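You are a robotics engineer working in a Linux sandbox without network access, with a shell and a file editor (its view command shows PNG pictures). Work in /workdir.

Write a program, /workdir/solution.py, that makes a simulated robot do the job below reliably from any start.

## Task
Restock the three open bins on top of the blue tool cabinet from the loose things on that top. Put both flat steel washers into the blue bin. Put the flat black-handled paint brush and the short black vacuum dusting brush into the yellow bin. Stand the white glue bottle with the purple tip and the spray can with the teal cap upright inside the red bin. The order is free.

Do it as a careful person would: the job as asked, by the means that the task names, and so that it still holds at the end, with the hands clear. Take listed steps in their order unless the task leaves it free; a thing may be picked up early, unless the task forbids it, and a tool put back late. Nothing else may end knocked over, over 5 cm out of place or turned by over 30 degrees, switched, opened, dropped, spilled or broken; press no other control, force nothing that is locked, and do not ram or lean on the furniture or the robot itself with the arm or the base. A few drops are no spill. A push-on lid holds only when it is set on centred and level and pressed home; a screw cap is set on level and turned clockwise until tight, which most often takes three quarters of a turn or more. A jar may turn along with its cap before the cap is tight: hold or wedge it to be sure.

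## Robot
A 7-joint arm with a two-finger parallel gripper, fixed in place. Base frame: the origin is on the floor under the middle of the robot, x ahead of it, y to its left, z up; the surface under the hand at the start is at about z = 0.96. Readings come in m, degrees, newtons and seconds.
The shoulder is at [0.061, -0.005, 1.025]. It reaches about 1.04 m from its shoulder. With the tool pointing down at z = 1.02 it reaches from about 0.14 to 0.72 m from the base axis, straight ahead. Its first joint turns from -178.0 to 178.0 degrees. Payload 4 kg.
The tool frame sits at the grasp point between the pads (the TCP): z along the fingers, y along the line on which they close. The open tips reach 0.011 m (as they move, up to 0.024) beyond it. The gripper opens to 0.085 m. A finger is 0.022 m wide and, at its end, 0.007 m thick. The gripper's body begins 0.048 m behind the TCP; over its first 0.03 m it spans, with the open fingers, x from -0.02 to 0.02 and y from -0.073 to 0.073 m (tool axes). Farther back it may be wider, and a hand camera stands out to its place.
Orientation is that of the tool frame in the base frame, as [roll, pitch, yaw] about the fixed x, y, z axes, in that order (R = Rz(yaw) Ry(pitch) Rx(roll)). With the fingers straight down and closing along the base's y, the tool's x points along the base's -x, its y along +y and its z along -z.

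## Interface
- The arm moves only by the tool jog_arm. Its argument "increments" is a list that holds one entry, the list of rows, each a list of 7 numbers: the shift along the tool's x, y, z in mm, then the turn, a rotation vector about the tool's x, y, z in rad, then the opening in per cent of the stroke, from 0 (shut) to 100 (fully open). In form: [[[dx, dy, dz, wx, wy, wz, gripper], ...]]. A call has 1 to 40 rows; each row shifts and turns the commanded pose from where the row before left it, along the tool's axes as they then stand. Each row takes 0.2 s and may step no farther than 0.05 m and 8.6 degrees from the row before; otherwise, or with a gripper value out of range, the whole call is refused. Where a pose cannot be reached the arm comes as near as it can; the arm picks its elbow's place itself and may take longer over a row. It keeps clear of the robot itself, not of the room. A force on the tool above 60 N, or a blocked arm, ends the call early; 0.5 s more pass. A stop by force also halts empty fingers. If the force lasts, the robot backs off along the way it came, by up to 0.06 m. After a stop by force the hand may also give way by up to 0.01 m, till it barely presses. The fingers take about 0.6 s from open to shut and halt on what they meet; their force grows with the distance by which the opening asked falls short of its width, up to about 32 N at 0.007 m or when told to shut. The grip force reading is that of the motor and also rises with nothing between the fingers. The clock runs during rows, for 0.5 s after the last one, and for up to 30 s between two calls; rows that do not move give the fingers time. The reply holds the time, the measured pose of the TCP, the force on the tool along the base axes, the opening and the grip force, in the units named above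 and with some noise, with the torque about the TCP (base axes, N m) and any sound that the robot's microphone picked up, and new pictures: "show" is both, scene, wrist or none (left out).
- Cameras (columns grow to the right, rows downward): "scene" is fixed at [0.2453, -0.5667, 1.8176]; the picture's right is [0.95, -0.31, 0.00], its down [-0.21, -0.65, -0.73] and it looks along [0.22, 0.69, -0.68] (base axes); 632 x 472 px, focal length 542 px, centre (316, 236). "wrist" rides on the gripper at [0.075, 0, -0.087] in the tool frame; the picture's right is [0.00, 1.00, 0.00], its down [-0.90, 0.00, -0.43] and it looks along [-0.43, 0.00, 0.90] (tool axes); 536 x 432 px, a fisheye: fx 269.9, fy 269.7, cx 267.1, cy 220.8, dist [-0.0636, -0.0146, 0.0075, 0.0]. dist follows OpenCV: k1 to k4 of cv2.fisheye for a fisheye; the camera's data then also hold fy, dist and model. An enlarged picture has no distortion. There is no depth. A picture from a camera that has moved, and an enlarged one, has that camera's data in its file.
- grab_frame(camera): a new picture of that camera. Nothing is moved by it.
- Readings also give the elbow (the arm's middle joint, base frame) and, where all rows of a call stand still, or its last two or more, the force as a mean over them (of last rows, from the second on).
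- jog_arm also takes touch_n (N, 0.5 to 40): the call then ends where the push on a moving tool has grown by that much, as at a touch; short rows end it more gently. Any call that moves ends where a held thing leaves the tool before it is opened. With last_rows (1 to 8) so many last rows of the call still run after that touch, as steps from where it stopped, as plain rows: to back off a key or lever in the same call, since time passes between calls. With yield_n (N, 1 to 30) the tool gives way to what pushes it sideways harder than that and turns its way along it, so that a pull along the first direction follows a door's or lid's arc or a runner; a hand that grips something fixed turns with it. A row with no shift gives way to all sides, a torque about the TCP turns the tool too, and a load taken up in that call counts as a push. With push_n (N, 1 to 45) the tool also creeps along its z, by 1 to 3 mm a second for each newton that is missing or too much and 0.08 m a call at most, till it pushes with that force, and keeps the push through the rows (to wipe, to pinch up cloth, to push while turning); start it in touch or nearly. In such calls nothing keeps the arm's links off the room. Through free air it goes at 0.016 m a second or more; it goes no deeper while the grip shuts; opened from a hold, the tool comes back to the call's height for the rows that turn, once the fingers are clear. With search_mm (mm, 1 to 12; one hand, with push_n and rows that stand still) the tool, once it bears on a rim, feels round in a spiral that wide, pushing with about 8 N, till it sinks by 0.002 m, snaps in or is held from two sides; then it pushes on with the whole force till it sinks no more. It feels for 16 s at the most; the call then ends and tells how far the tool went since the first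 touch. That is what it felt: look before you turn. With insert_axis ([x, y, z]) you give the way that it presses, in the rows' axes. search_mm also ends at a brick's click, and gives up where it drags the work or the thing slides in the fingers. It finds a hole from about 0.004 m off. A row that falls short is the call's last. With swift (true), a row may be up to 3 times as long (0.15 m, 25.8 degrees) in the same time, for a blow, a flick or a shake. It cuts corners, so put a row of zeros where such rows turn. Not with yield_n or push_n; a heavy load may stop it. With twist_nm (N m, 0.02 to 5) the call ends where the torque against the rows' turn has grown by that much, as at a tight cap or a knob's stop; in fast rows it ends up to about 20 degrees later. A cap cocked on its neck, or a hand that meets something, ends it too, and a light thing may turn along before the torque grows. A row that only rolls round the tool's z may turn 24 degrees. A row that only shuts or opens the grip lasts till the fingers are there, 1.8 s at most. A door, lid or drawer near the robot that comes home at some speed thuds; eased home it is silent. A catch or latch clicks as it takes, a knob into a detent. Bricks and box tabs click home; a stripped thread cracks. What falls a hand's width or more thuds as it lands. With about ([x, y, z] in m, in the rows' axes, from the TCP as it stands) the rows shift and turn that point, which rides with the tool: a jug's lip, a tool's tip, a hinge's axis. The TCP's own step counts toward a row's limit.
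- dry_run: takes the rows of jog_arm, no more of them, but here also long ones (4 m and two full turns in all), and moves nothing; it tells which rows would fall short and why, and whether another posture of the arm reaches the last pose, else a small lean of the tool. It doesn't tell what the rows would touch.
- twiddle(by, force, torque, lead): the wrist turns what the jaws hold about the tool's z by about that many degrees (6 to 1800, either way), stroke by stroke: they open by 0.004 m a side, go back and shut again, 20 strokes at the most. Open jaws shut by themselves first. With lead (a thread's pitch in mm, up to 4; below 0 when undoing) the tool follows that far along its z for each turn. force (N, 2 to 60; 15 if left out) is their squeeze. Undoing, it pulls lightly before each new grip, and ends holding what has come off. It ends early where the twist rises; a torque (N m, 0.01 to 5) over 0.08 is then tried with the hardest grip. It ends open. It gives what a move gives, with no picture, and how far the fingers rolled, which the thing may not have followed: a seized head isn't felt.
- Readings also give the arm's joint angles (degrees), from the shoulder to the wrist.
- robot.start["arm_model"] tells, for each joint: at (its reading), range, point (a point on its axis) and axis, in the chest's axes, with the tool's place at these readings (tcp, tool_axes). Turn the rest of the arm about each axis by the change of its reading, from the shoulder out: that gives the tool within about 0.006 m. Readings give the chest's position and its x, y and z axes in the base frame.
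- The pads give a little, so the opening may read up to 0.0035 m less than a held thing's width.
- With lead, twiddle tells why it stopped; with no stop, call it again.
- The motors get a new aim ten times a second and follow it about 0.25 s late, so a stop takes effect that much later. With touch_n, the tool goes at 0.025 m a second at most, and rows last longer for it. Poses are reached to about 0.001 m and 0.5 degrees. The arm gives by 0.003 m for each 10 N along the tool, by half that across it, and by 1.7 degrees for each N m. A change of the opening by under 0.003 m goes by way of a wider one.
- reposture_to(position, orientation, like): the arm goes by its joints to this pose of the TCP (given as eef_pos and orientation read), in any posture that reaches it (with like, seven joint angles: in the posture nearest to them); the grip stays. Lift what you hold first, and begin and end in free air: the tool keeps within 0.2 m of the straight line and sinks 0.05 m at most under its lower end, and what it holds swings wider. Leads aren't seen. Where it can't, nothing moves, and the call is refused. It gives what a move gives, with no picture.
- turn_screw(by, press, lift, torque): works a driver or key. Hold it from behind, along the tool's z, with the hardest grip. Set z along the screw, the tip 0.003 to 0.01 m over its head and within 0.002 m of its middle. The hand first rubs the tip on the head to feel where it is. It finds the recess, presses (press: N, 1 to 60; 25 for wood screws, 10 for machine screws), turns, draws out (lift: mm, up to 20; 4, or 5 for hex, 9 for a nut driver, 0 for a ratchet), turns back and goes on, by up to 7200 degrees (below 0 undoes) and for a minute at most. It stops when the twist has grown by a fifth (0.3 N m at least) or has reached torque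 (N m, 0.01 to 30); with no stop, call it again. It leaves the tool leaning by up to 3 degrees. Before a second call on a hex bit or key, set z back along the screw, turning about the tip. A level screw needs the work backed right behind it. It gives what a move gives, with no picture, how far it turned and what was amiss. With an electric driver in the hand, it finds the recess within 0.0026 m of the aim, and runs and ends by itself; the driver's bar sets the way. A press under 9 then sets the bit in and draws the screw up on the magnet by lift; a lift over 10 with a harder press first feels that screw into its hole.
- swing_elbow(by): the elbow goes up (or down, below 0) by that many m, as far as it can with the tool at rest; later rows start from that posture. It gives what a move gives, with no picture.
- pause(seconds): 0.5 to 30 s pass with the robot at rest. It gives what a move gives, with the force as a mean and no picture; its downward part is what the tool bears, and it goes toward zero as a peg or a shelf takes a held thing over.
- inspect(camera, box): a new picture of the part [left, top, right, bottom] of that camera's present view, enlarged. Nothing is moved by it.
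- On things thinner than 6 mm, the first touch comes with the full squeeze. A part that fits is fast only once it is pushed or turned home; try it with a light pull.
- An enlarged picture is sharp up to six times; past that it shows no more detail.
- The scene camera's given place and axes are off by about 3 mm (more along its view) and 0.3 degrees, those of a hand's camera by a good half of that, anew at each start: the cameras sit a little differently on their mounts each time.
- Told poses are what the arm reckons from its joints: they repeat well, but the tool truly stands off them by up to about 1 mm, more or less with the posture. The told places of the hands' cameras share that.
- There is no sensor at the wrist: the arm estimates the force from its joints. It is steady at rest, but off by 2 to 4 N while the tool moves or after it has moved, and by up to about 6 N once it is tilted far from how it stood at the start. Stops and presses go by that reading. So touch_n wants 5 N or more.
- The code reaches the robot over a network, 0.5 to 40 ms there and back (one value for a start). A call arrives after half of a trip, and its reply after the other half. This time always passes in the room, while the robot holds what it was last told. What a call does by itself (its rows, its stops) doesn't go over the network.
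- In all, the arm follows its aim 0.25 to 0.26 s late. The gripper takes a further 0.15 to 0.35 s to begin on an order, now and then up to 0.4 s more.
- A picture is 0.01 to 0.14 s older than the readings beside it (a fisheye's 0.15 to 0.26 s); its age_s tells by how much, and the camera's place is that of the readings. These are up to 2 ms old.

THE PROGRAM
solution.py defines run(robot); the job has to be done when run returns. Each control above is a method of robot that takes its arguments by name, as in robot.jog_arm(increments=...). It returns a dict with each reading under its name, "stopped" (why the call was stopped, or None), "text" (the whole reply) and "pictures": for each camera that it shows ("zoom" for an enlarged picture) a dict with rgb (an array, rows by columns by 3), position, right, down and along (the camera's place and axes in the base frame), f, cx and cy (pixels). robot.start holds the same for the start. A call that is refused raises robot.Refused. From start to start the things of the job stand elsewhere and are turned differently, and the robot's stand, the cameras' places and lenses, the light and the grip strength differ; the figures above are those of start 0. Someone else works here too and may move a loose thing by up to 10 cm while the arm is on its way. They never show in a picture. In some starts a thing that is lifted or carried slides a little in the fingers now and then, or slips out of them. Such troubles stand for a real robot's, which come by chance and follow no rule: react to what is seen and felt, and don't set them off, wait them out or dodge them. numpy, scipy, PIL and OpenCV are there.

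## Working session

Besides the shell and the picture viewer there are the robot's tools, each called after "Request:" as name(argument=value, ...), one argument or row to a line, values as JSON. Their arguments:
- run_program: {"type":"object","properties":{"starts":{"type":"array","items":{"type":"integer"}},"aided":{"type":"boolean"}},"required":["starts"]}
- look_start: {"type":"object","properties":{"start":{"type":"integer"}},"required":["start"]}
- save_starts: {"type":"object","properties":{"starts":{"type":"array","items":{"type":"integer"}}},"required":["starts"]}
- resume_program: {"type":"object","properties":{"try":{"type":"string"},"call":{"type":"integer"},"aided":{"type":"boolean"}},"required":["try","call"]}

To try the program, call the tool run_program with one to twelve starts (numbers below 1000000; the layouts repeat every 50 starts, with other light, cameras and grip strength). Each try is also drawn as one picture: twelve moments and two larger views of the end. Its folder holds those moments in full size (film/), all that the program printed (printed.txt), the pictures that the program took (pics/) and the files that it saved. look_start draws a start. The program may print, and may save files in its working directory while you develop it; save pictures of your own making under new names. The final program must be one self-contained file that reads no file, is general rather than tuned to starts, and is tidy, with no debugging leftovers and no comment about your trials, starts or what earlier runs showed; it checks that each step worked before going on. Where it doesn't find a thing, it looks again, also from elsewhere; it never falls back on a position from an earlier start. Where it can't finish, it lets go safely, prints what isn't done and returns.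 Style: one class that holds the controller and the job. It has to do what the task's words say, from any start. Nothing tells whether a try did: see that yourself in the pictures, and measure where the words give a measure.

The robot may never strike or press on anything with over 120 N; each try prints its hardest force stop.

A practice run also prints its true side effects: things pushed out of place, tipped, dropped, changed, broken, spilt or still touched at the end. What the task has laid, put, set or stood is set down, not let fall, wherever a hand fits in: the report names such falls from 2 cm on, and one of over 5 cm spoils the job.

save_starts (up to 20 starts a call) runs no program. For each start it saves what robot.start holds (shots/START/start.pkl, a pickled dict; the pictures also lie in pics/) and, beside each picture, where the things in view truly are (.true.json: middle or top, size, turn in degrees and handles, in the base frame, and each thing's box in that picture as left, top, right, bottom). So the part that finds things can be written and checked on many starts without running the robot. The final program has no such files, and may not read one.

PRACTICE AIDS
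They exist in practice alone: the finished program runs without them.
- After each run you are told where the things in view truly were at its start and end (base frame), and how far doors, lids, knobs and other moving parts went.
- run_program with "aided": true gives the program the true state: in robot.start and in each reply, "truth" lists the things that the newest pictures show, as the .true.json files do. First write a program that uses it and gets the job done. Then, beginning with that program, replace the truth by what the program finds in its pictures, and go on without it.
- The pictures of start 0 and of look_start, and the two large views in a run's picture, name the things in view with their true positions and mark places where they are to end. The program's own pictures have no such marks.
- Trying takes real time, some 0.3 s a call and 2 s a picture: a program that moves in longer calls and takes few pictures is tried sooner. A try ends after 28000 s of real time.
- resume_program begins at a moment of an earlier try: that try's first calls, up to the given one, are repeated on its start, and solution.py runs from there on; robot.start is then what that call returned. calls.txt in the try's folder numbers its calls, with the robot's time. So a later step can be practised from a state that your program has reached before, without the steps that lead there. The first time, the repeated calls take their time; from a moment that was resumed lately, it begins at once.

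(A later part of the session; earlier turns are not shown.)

View /workdir/dev/ends083.png

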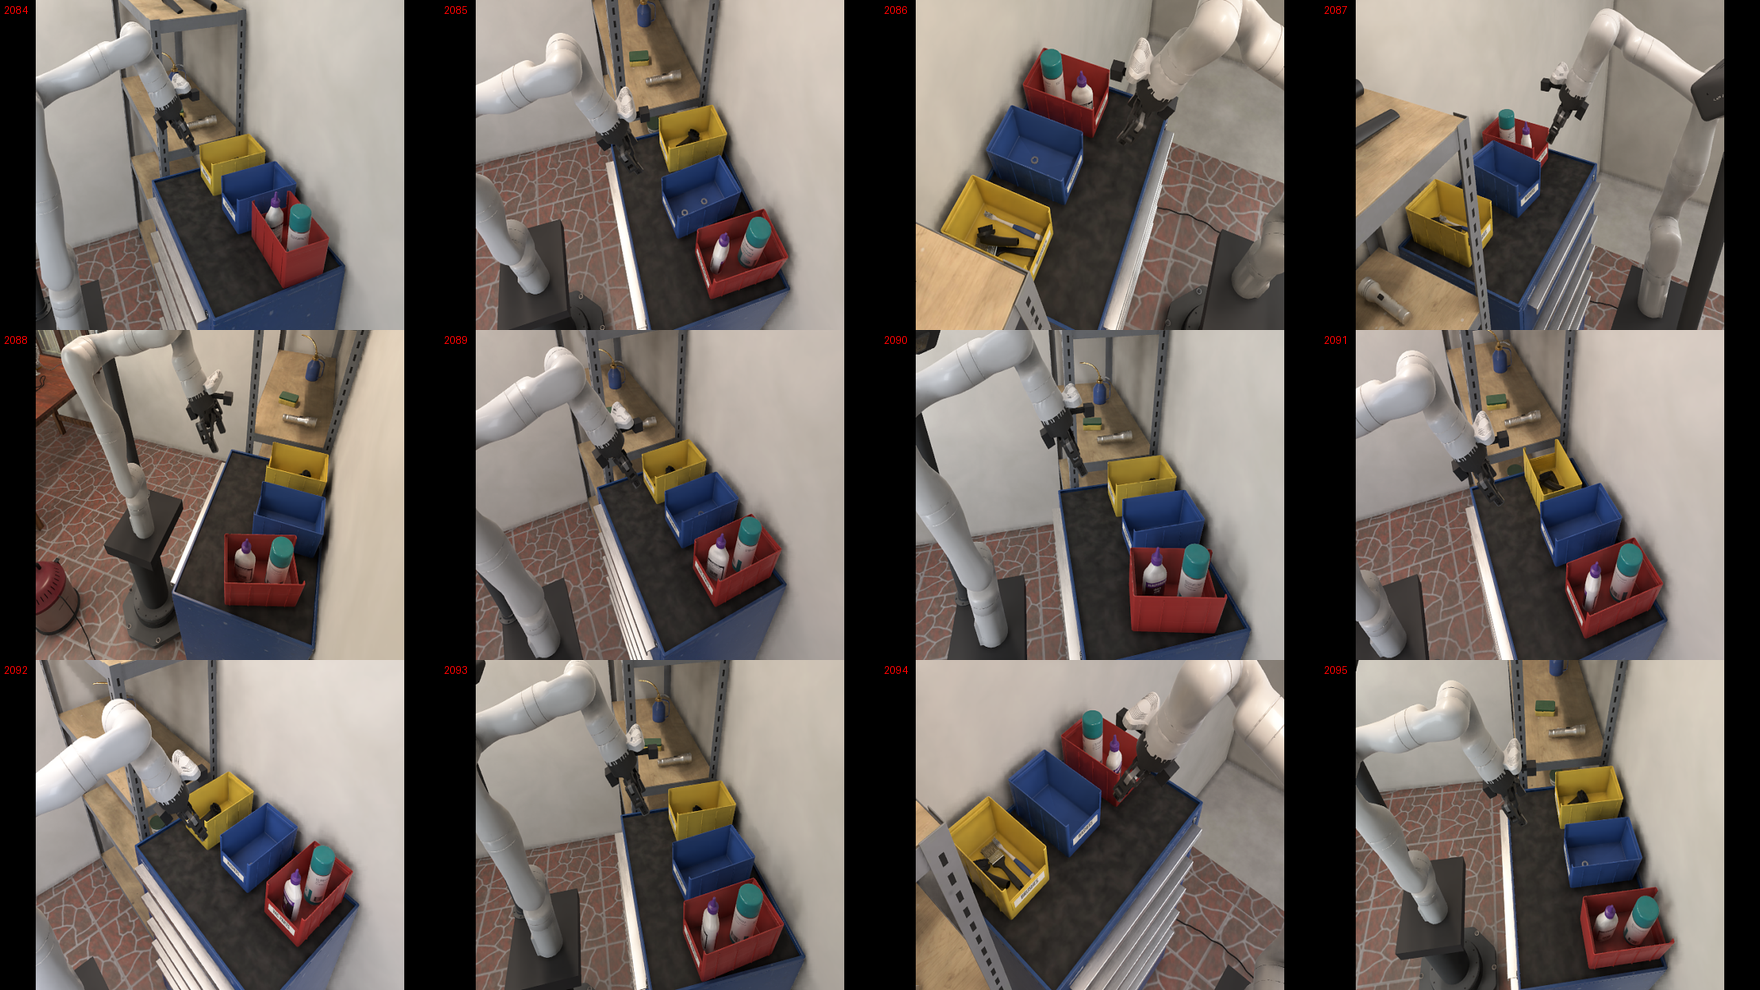

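Request:
run_program(
  starts=[2096,2097,2098,2099,2100,2101,2102,2103,2104,2105,2106,2107],
)

```text
start 2096: the program ran to its end; ended at 422 s after 240 calls; force stops 0; side effects: none; picture: runs/084_start2096/film.png
truly, at the start (base frame, m): washer middle [0.462, 0.282, 0.961], turned -113.0 degrees; parts bin middle [0.741, 0.019, 1.022], turned -86.0 degrees; washer middle [0.604, -0.111, 0.961], turned 21.0 degrees; black-handled paint brush middle [0.574, 0.119, 0.966], turned 175.0 degrees; parts bin middle [0.757, 0.25, 1.022], turned -90.0 degrees; black dusting brush attachment middle [0.558, 0.252, 0.979], turned -87.0 degrees; glue bottle middle [0.473, -0.136, 1.047], turned 81.0 degrees; parts bin top [0.757, -0.19, 0.964], turned -90.0 degrees; contact cleaner can middle [0.489, -0.255, 1.041], turned -51.0 degrees; lid middle [0.489, -0.255, 1.113], turned -51.0 degrees
truly, at the end (base frame, m): washer middle [0.68, 0.007, 0.965], turned -143.0 degrees; parts bin middle [0.741, 0.019, 1.022], turned -86.0 degrees; washer middle [0.771, 0.031, 0.965], turned 116.0 degrees; black-handled paint brush middle [0.764, 0.247, 0.97], turned 92.0 degrees; parts bin middle [0.757, 0.25, 1.022], turned -90.0 degrees; black dusting brush attachment middle [0.76, 0.265, 0.994], turned -54.0 degrees; glue bottle middle [0.702, -0.174, 1.051], turned 111.0 degrees; contact cleaner can middle [0.807, -0.187, 1.045], turned -77.0 degrees; lid middle [0.807, -0.187, 1.117], turned -77.0 degrees; toothbrush middle [0.755, 0.208, 0.972], turned 0.0 degrees; top tool cabinet drawer middle [0.558, 0.03, 0.841], slid to 0.0 (shut 0.0, open 0.375); parts bin middle [0.757, -0.19, 1.022], turned -90.0 degrees
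truly, parts that move: top tool cabinet drawer slides from 0 (shut) to 375 (open) mm: 0 at the start, 0 to 0 on the way, 0 at the end; second tool cabinet drawer slides from 0 (shut) to 375 (open) mm: 0 at the start, 0 to 0 on the way, 0 at the end

start 2097: the program ran to its end; ended at 426 s after 244 calls; force stops 0; side effects: none; picture: runs/084_start2097/film.png
truly, at the start (base frame, m): washer middle [0.519, 0.035, 0.961], turned 66.0 degrees; parts bin middle [0.757, 0.03, 1.022], turned -90.0 degrees; washer middle [0.487, 0.085, 0.961], turned -123.0 degrees; black-handled paint brush middle [0.581, 0.04, 0.966], turned 174.0 degrees; parts bin middle [0.757, 0.25, 1.022], turned -90.0 degrees; black dusting brush attachment middle [0.558, 0.252, 0.979], turned -87.0 degrees; glue bottle middle [0.475, -0.061, 1.047], turned -102.0 degrees; parts bin top [0.715, -0.197, 0.964], turned -72.0 degrees; contact cleaner can middle [0.493, -0.231, 1.041], turned 159.0 degrees; lid middle [0.493, -0.231, 1.113], turned 159.0 degrees
truly, at the end (base frame, m): washer middle [0.717, 0.042, 0.965], turned 54.0 degrees; parts bin middle [0.757, 0.03, 1.022], turned -90.0 degrees; washer middle [0.784, 0.018, 0.965], turned -126.0 degrees; black-handled paint brush middle [0.747, 0.252, 0.97], turned 90.0 degrees; parts bin middle [0.757, 0.25, 1.022], turned -90.0 degrees; black dusting brush attachment middle [0.758, 0.269, 0.993], turned -55.0 degrees; glue bottle middle [0.66, -0.2, 1.051], turned -35.0 degrees; parts bin top [0.715, -0.197, 0.964], turned -72.0 degrees; contact cleaner can middle [0.761, -0.19, 1.045], turned 109.0 degrees; lid middle [0.761, -0.19, 1.117], turned 109.0 degrees; parts bin middle [0.715, -0.197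, 1.022], turned -72.0 degrees; top tool cabinet drawer middle [0.558, 0.03, 0.841], slid to 0.0 (shut 0.0, open 0.375)
truly, parts that move: top tool cabinet drawer slides from 0 (shut) to 375 (open) mm: 0 at the start, 0 to 0 on the way, 0 at the end; second tool cabinet drawer slides from 0 (shut) to 375 (open) mm: 0 at the start, 0 to 0 on the way, 0 at the end; third tool cabinet drawer slides from 0 (shut) to 375 (open) mm: 0 at the start, 0 to 0 on the way, 0 at the end

start 2098: the program ran to its end; ended at 458 s after 271 calls; force stops 0; side effects: none; picture: runs/084_start2098/film.png
truly, at the start (base frame, m): washer middle [0.446, 0.066, 0.961], turned -101.0 degrees; parts bin middle [0.713, -0.009, 1.022], turned 94.0 degrees; washer middle [0.519, -0.202, 0.961], turned -40.0 degrees; black-handled paint brush middle [0.534, 0.081, 0.966], turned 175.0 degrees; parts bin middle [0.707, 0.2, 1.022], turned -90.0 degrees; black dusting brush attachment middle [0.508, 0.202, 0.979], turned -87.0 degrees; glue bottle middle [0.507, -0.068, 1.047], turned 105.0 degrees; parts bin top [0.671, -0.211, 0.964], turned 85.0 degrees; contact cleaner can middle [0.452, -0.3, 1.041], turned 60.0 degrees; lid middle [0.452, -0.3, 1.113], turned 60.0 degrees
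truly, at the end (base frame, m): washer middle [0.743, -0.021, 0.965], turned 168.0 degrees; parts bin middle [0.714, -0.009, 1.022], turned 94.0 degrees; washer middle [0.695, 0.023, 0.965], turned -102.0 degrees; black-handled paint brush middle [0.704, 0.211, 0.97], turned 67.0 degrees; parts bin middle [0.707, 0.2, 1.022], turned -90.0 degrees; black dusting brush attachment middle [0.706, 0.222, 0.993], turned -69.0 degrees; glue bottle middle [0.622, -0.191, 1.051], turned 109.0 degrees; parts bin top [0.671, -0.211, 0.964], turned 85.0 degrees; contact cleaner can middle [0.721, -0.21, 1.045], turned 88.0 degrees; lid middle [0.721, -0.21, 1.117], turned 88.0 degrees; parts bin middle [0.671, -0.211, 1.022], turned 85.0 degrees; top tool cabinet drawer middle [0.508, -0.02, 0.841], slid to 0.0 (shut 0.0, open 0.375)
truly, parts that move: top tool cabinet drawer slides from 0 (shut) to 375 (open) mm: 0 at the start, 0 to 0 on the way, 0 at the end; second tool cabinet drawer slides from 0 (shut) to 375 (open) mm: 0 at the start, 0 to 0 on the way, 0 at the end; third tool cabinet drawer slides from 0 (shut) to 375 (open) mm: 0 at the start, 0 to 0 on the way, 0 at the end
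Looking again: the arm did not get where it was sent.

start 2099: the program ran to its end; ended at 394 s after 231 calls; force stops 0; side effects: none; picture: runs/084_start2099/film.png
truly, at the start (base frame, m): washer middle [0.431, 0.138, 0.961], turned 165.0 degrees; parts bin middle [0.707, 0.03, 1.022], turned -90.0 degrees; washer middle [0.434, 0.042, 0.961], turned 172.0 degrees; black-handled paint brush middle [0.581, 0.15, 0.966], turned -90.0 degrees; parts bin middle [0.707, 0.25, 1.022], turned -90.0 degrees; black dusting brush attachment middle [0.508, 0.252, 0.979], turned -87.0 degrees; glue bottle middle [0.479, -0.062, 1.047], turned -83.0 degrees; parts bin top [0.707, -0.19, 0.964], turned -90.0 degrees; contact cleaner can middle [0.453, -0.214, 1.041], turned 81.0 degrees; lid middle [0.453, -0.214, 1.113], turned 81.0 degrees
truly, at the end (base frame, m): washer middle [0.736, -0.003, 0.965], turned 108.0 degrees; parts bin middle [0.707, 0.03, 1.022], turned -90.0 degrees; washer middle [0.667, 0.06, 0.965], turned -138.0 degrees; black-handled paint brush middle [0.698, 0.263, 0.97], turned -69.0 degrees; parts bin middle [0.707, 0.25, 1.022], turned -90.0 degrees; black dusting brush attachment middle [0.735, 0.25, 0.991], turned -40.0 degrees; glue bottle middle [0.651, -0.175, 1.051], turned -91.0 degrees; parts bin top [0.707, -0.19, 0.964], turned -90.0 degrees; contact cleaner can middle [0.754, -0.192, 1.045], turned 81.0 degrees; lid middle [0.754, -0.192, 1.117], turned 81.0 degrees; top tool cabinet drawer middle [0.508, 0.03, 0.841], slid to 0.0 (shut 0.0, open 0.375); parts bin middle [0.707, -0.19, 1.022], turned -90.0 degrees
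truly, parts that move: top tool cabinet drawer slides from 0 (shut) to 375 (open) mm: 0 at the start, 0 to 0 on the way, 0 at the end; second tool cabinet drawer slides from 0 (shut) to 375 (open) mm: 0 at the start, 0 to 0 on the way, 0 at the end; third tool cabinet drawer slides from 0 (shut) to 375 (open) mm: 0 at the start, 0 to 0 on the way, 0 at the end

start 2100: the program ran to its end; ended at 434 s after 260 calls; force stops 0; side effects: none; picture: runs/084_start2100/film.png
truly, at the start (base frame, m): washer middle [0.362, -0.086, 0.961], turned -111.0 degrees; parts bin middle [0.657, 0.03, 1.022], turned -90.0 degrees; washer middle [0.409, 0.181, 0.961], turned -120.0 degrees; black-handled paint brush middle [0.531, 0.15, 0.966], turned -90.0 degrees; parts bin middle [0.657, 0.25, 1.022], turned -90.0 degrees; black dusting brush attachment middle [0.458, 0.252, 0.979], turned -87.0 degrees; glue bottle middle [0.452, 0.069, 1.047], turned -167.0 degrees; parts bin top [0.602, -0.152, 0.964], turned -96.0 degrees; contact cleaner can middle [0.419, -0.082, 1.041], turned 170.0 degrees; lid middle [0.419, -0.082, 1.113], turned 170.0 degrees; toothbrush middle [0.655, 0.208, 0.972], turned 0.0 degrees
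truly, at the end (base frame, m): washer middle [0.621, 0.058, 0.965], turned -61.0 degrees; parts bin middle [0.657, 0.03, 1.022], turned -90.0 degrees; washer middle [0.684, 0.04, 0.965], turned -97.0 degrees; black-handled paint brush middle [0.647, 0.248, 0.97], turned -90.0 degrees; parts bin middle [0.657, 0.25, 1.022], turned -90.0 degrees; black dusting brush attachment middle [0.629, 0.269, 0.991], turned -59.0 degrees; glue bottle middle [0.546, -0.132, 1.051], turned 175.0 degrees; parts bin top [0.602, -0.152, 0.964], turned -96.0 degrees; contact cleaner can middle [0.651, -0.155, 1.045], turned 110.0 degrees; lid middle [0.651, -0.155, 1.117], turned 110.0 degrees; parts bin middle [0.602, -0.152, 1.022], turned -96.0 degrees; top tool cabinet drawer middle [0.458, 0.03, 0.841], slid to 0.0 (shut 0.0, open 0.375)
truly, parts that move: top tool cabinet drawer slides from 0 (shut) to 375 (open) mm: 0 at the start, 0 to 0 on the way, 0 at the end

start 2101: the program ran to its end; ended at 367 s after 217 calls; force stops 0; side effects: none; picture: runs/084_start2101/film.png
truly, at the start (base frame, m): washer middle [0.566, 0.051, 0.961], turned 118.0 degrees; parts bin middle [0.757, 0.03, 1.022], turned -90.0 degrees; washer middle [0.485, 0.165, 0.961], turned -14.0 degrees; black-handled paint brush middle [0.631, 0.15, 0.966], turned -90.0 degrees; parts bin middle [0.757, 0.25, 1.022], turned -90.0 degrees; black dusting brush attachment middle [0.558, 0.252, 0.979], turned -87.0 degrees; glue bottle middle [0.478, -0.154, 1.047], turned -37.0 degrees; parts bin top [0.757, -0.19, 0.964], turned -90.0 degrees; contact cleaner can middle [0.543, -0.252, 1.041], turned -59.0 degrees
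truly, at the end (base frame, m): washer middle [0.784, 0.042, 0.965], turned 94.0 degrees; parts bin middle [0.757, 0.03, 1.022], turned -90.0 degrees; washer middle [0.722, 0.062, 0.965], turned 41.0 degrees; black-handled paint brush middle [0.742, 0.253, 0.97], turned -90.0 degrees; parts bin middle [0.757, 0.25, 1.022], turned -90.0 degrees; black dusting brush attachment middle [0.783, 0.252, 0.993], turned -48.0 degrees; glue bottle middle [0.702, -0.175, 1.051], turned -53.0 degrees; parts bin top [0.757, -0.19, 0.964], turned -90.0 degrees; contact cleaner can middle [0.806, -0.196, 1.045], turned -75.0 degrees; lid middle [0.806, -0.196, 1.117], turned -75.0 degrees; top tool cabinet drawer middle [0.558, 0.03, 0.841], slid to 0.0 (shut 0.0, open 0.375); parts bin middle [0.757, -0.19, 1.022], turned -90.0 degrees
truly, parts that move: top tool cabinet drawer slides from 0 (shut) to 375 (open) mm: 0 at the start, 0 to 0 on the way, 0 at the end; second tool cabinet drawer slides from 0 (shut) to 375 (open) mm: 0 at the start, 0 to 0 on the way, 0 at the end; third tool cabinet drawer slides from 0 (shut) to 375 (open) mm: 0 at the start, 0 to 0 on the way, 0 at the end

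start 2102: the program ran to its end; ended at 404 s after 270 calls; force stops 0; side effects: washer was dropped, not set down; washer was let fall 8 cm into its place; picture: runs/084_start2102/film.png
truly, at the start (base frame, m): washer middle [0.392, 0.013, 0.961], turned -95.0 degrees; parts bin middle [0.657, 0.08, 1.022], turned -90.0 degrees; washer middle [0.476, 0.031, 0.961], turned 61.0 degrees; black-handled paint brush middle [0.531, 0.2, 0.966], turned -90.0 degrees; parts bin middle [0.657, 0.3, 1.022], turned -90.0 degrees; black dusting brush attachment middle [0.458, 0.302, 0.979], turned -87.0 degrees; glue bottle middle [0.408, -0.113, 1.047], turned -65.0 degrees; parts bin top [0.657, -0.14, 0.964], turned -90.0 degrees; contact cleaner can middle [0.466, -0.204, 1.041], turned 171.0 degrees; lid middle [0.466, -0.204, 1.113], turned 171.0 degrees; parts bin middle [0.657, -0.14, 1.022], turned -90.0 degrees; top tool cabinet drawer middle [0.458, 0.08, 0.841], slid to 0.0 (shut 0.0, open 0.375)
truly, at the end (base frame, m): washer middle [0.58, 0.096, 0.965], turned -40.0 degrees; parts bin middle [0.657, 0.08, 1.022], turned -90.0 degrees; washer middle [0.686, 0.107, 0.965], turned 93.0 degrees; black-handled paint brush middle [0.64, 0.311, 0.97], turned -69.0 degrees; parts bin middle [0.657, 0.3, 1.022], turned -90.0 degrees; black dusting brush attachment middle [0.666, 0.298, 0.993], turned -48.0 degrees; glue bottle middle [0.602, -0.126, 1.051], turned -96.0 degrees; contact cleaner can middle [0.707, -0.144, 1.045], turned 151.0 degrees; lid middle [0.707, -0.144, 1.117], turned 151.0 degrees; toothbrush middle [0.655, 0.258, 0.972], turned 0.0 degrees; top tool cabinet drawer middle [0.458, 0.08, 0.841], slid to 0.0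 (shut 0.0, open 0.375); parts bin middle [0.657, -0.14, 1.022], turned -90.0 degrees
truly, parts that move: top tool cabinet drawer slides from 0 (shut) to 375 (open) mm: 0 at the start, 0 to 0 on the way, 0 at the end; second tool cabinet drawer slides from 0 (shut) to 375 (open) mm: 0 at the start, 0 to 0 on the way, 0 at the end; third tool cabinet drawer slides from 0 (shut) to 375 (open) mm: 0 at the start, 0 to 0 on the way, 0 at the end
Looking again: the washer slipped out of the fingers.
Looking again: the hand has no room for the washer.

start 2103: the program ran to its end; ended at 399 s after 238 calls; force stops 0; side effects: none; picture: runs/084_start2103/film.png
truly, at the start (base frame, m): washer middle [0.571, -0.008, 0.961], turned -129.0 degrees; parts bin middle [0.757, 0.08, 1.022], turned -90.0 degrees; washer middle [0.469, 0.083, 0.961], turned 88.0 degrees; black-handled paint brush middle [0.631, 0.2, 0.966], turned -90.0 degrees; parts bin middle [0.757, 0.3, 1.022], turned -90.0 degrees; black dusting brush attachment middle [0.558, 0.302, 0.979], turned -87.0 degrees; glue bottle middle [0.503, -0.012, 1.047], turned 139.0 degrees; parts bin top [0.706, -0.174, 0.964], turned 91.0 degrees; contact cleaner can middle [0.52, -0.146, 1.041], turned -5.0 degrees; lid middle [0.52, -0.146, 1.113], turned -5.0 degrees
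truly, at the end (base frame, m): washer middle [0.784, 0.094, 0.965], turned -55.0 degrees; parts bin middle [0.757, 0.08, 1.022], turned -90.0 degrees; washer middle [0.735, 0.052, 0.965], turned 117.0 degrees; black-handled paint brush middle [0.742, 0.297, 0.97], turned -90.0 degrees; parts bin middle [0.757, 0.3, 1.022], turned -90.0 degrees; black dusting brush attachment middle [0.773, 0.327, 0.987], turned -104.0 degrees; glue bottle middle [0.655, -0.158, 1.051], turned 130.0 degrees; parts bin top [0.706, -0.174, 0.964], turned 91.0 degrees; contact cleaner can middle [0.752, -0.176, 1.045], turned -8.0 degrees; lid middle [0.752, -0.176, 1.117], turned -8.0 degrees; parts bin middle [0.706, -0.174, 1.022], turned 91.0 degrees; top tool cabinet drawer middle [0.558, 0.08, 0.841], slid to 0.0 (shut 0.0, open 0.375)
truly, parts that move: top tool cabinet drawer slides from 0 (shut) to 375 (open) mm: 0 at the start, 0 to 0 on the way, 0 at the end; second tool cabinet drawer slides from 0 (shut) to 375 (open) mm: 0 at the start, 0 to 0 on the way, 0 at the end; third tool cabinet drawer slides from 0 (shut) to 375 (open) mm: 0 at the start, 0 to 0 on the way, 0 at the end

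start 2104: the program ran to its end; ended at 417 s after 229 calls; force stops 0; side effects: none; picture: runs/084_start2104/film.png
truly, at the start (base frame, m): washer middle [0.631, -0.08, 0.961], turned 148.0 degrees; parts bin middle [0.707, 0.03, 1.022], turned -90.0 degrees; washer middle [0.407, -0.076, 0.961], turned -70.0 degrees; black-handled paint brush middle [0.581, 0.15, 0.966], turned -90.0 degrees; parts bin middle [0.707, 0.25, 1.022], turned -90.0 degrees; black dusting brush attachment middle [0.508, 0.252, 0.979], turned -87.0 degrees; glue bottle middle [0.513, -0.102, 1.047], turned 66.0 degrees; contact cleaner can middle [0.442, -0.217, 1.041], turned 21.0 degrees; lid middle [0.442, -0.217, 1.113], turned 21.0 degrees
truly, at the end (base frame, m): washer middle [0.737, 0.054, 0.965], turned 125.0 degrees; parts bin middle [0.707, 0.03, 1.022], turned -90.0 degrees; washer middle [0.684, 0.02, 0.965], turned -111.0 degrees; black-handled paint brush middle [0.703, 0.251, 0.97], turned -89.0 degrees; parts bin middle [0.707, 0.248, 1.022], turned -90.0 degrees; black dusting brush attachment middle [0.711, 0.269, 0.994], turned -54.0 degrees; glue bottle middle [0.663, -0.203, 1.051], turned 101.0 degrees; contact cleaner can middle [0.763, -0.208, 1.045], turned 17.0 degrees; toothbrush middle [0.705, 0.206, 0.972], turned 0.0 degrees; lid middle [0.763, -0.208, 1.117], turned 17.0 degrees; top tool cabinet drawer middle [0.508, 0.03, 0.841], slid to 0.0 (shut 0.0, open 0.375)
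truly, parts that move: top tool cabinet drawer slides from 0 (shut) to 375 (open) mm: 0 at the start, 0 to 0 on the way, 0 at the end; second tool cabinet drawer slides from 0 (shut) to 375 (open) mm: 0 at the start, 0 to 0 on the way, 0 at the end

start 2105: the program ran to its end; ended at 485 s after 299 calls; force stops 0; side effects: none; picture: runs/084_start2105/film.png
truly, at the start (base frame, m): washer middle [0.439, 0.191, 0.961], turned -174.0 degrees; parts bin middle [0.707, 0.03, 1.022], turned -90.0 degrees; washer middle [0.519, -0.03, 0.961], turned -153.0 degrees; black-handled paint brush middle [0.581, 0.15, 0.966], turned -90.0 degrees; parts bin middle [0.707, 0.25, 1.022], turned -90.0 degrees; black dusting brush attachment middle [0.508, 0.252, 0.979], turned -87.0 degrees; glue bottle middle [0.441, 0.127, 1.047], turned -54.0 degrees; contact cleaner can middle [0.439, -0.249, 1.041], turned 84.0 degrees
truly, at the end (base frame, m): washer middle [0.675, 0.063, 0.965], turned -126.0 degrees; parts bin middle [0.707, 0.03, 1.022], turned -90.0 degrees; washer middle [0.736, 0.04, 0.965], turned 108.0 degrees; black-handled paint brush middle [0.685, 0.261, 0.97], turned -69.0 degrees; parts bin middle [0.707, 0.25, 1.022], turned -90.0 degrees; black dusting brush attachment middle [0.695, 0.263, 0.994], turned -55.0 degrees; glue bottle middle [0.6, -0.158, 1.051], turned -138.0 degrees; contact cleaner can middle [0.695, -0.183, 1.045], turned 14.0 degrees; lid middle [0.695, -0.183, 1.117], turned 14.0 degrees; parts bin middle [0.645, -0.181, 1.022], turned 79.0 degrees; top tool cabinet drawer middle [0.508, 0.03, 0.841], slid to 0.0 (shut 0.0, open 0.375); toothbrush middle [0.705, 0.208, 0.972], turned 0.0 degrees
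truly, parts that move: top tool cabinet drawer slides from 0 (shut) to 375 (open) mm: 0 at the start, 0 to 0 on the way, 0 at the end
Looking again: the spray can slipped out of the fingers.

start 2106: the program ran to its end; ended at 456 s after 286 calls; force stops 0; side effects: none; picture: runs/084_start2106/film.png
truly, at the start (base frame, m): washer middle [0.459, 0.054, 0.961], turned 140.0 degrees; parts bin middle [0.707, -0.02, 1.022], turned -90.0 degrees; washer middle [0.419, -0.039, 0.961], turned -95.0 degrees; black-handled paint brush middle [0.581, 0.1, 0.966], turned -90.0 degrees; parts bin middle [0.707, 0.2, 1.022], turned -90.0 degrees; black dusting brush attachment middle [0.508, 0.202, 0.979], turned -87.0 degrees; glue bottle middle [0.538, -0.103, 1.047], turned -45.0 degrees; parts bin top [0.716, -0.2, 0.964], turned -89.0 degrees; contact cleaner can middle [0.433, -0.288, 1.041], turned 146.0 degrees; lid middle [0.433, -0.288, 1.113], turned 146.0 degrees
truly, at the end (base frame, m): washer middle [0.673, -0.018, 0.965], turned -164.0 degrees; parts bin middle [0.707, -0.021, 1.022], turned -90.0 degrees; washer middle [0.736, -0.023, 0.965], turned -132.0 degrees; black-handled paint brush middle [0.694, 0.214, 0.97], turned -69.0 degrees; parts bin middle [0.707, 0.2, 1.022], turned -90.0 degrees; black dusting brush attachment middle [0.723, 0.205, 0.993], turned -50.0 degrees; glue bottle middle [0.658, -0.186, 1.051], turned -13.0 degrees; parts bin top [0.716, -0.2, 0.964], turned -89.0 degrees; contact cleaner can middle [0.759, -0.194, 1.045], turned 144.0 degrees; lid middle [0.759, -0.194, 1.117], turned 144.0 degrees; parts bin middle [0.716, -0.2, 1.022], turned -89.0 degrees; top tool cabinet drawer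 middle [0.508, -0.02, 0.841], slid to 0.0 (shut 0.0, open 0.375)
truly, parts that move: top tool cabinet drawer slides from 0 (shut) to 375 (open) mm: 0 at the start, 0 to 0 on the way, 0 at the end; second tool cabinet drawer slides from 0 (shut) to 375 (open) mm: 0 at the start, 0 to 0 on the way, 0 at the end
Looking again: the grip on the paint brush failed.

start 2107: the program ran to its end; ended at 710 s after 475 calls; force stops 0; side effects: none; picture: runs/084_start2107/film.png
truly, at the start (base frame, m): washer middle [0.456, -0.007, 0.961], turned 87.0 degrees; parts bin middle [0.707, 0.03, 1.022], turned -90.0 degrees; washer middle [0.445, 0.074, 0.961], turned -116.0 degrees; black-handled paint brush middle [0.487, 0.139, 0.966], turned 90.0 degrees; parts bin middle [0.707, 0.25, 1.022], turned -90.0 degrees; black dusting brush attachment middle [0.508, 0.252, 0.979], turned -87.0 degrees; glue bottle middle [0.432, -0.076, 1.047], turned -164.0 degrees; parts bin top [0.65, -0.155, 0.964], turned 95.0 degrees; contact cleaner can middle [0.455, -0.194, 1.041], turned -163.0 degrees; lid middle [0.455, -0.194, 1.113], turned -163.0 degrees
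truly, at the end (base frame, m): washer middle [0.733, 0.028, 0.965], turned 9.0 degrees; parts bin middle [0.707, 0.03, 1.022], turned -90.0 degrees; washer middle [0.674, 0.061, 0.965], turned -162.0 degrees; black-handled paint brush middle [0.714, 0.249, 0.97], turned 89.0 degrees; parts bin middle [0.707, 0.25, 1.022], turned -90.0 degrees; black dusting brush attachment middle [0.71, 0.264, 0.992], turned -58.0 degrees; glue bottle middle [0.629, -0.139, 1.051], turned 136.0 degrees; parts bin top [0.68, -0.15, 0.964], turned 94.0 degrees; contact cleaner can middle [0.726, -0.149, 1.045], turned 149.0 degrees; lid middle [0.726, -0.149, 1.117], turned 149.0 degrees; parts bin middle [0.68, -0.15, 1.022], turned 94.0 degrees; top tool cabinet drawer middle [0.508, 0.03, 0.841], slid to 0.0 (shut 0.0, open 0.375)
truly, parts that move: top tool cabinet drawer slides from 0 (shut) to 375 (open) mm: 0 at the start, 0 to 0 on the way, 0 at the end; second tool cabinet drawer slides from 0 (shut) to 375 (open) mm: 0 at the start, 0 to 0 on the way, 0 at the end; third tool cabinet drawer slides from 0 (shut) to 375 (open) mm: 0 at the start, 0 to 0 on the way, 0 at the end
Looking again: the spray can slipped out of the fingers.
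Looking again: the glue bottle slipped out of the fingers.
Looking again: the washer slipped out of the fingers.
Looking again: the washer slipped out of the fingers.
```

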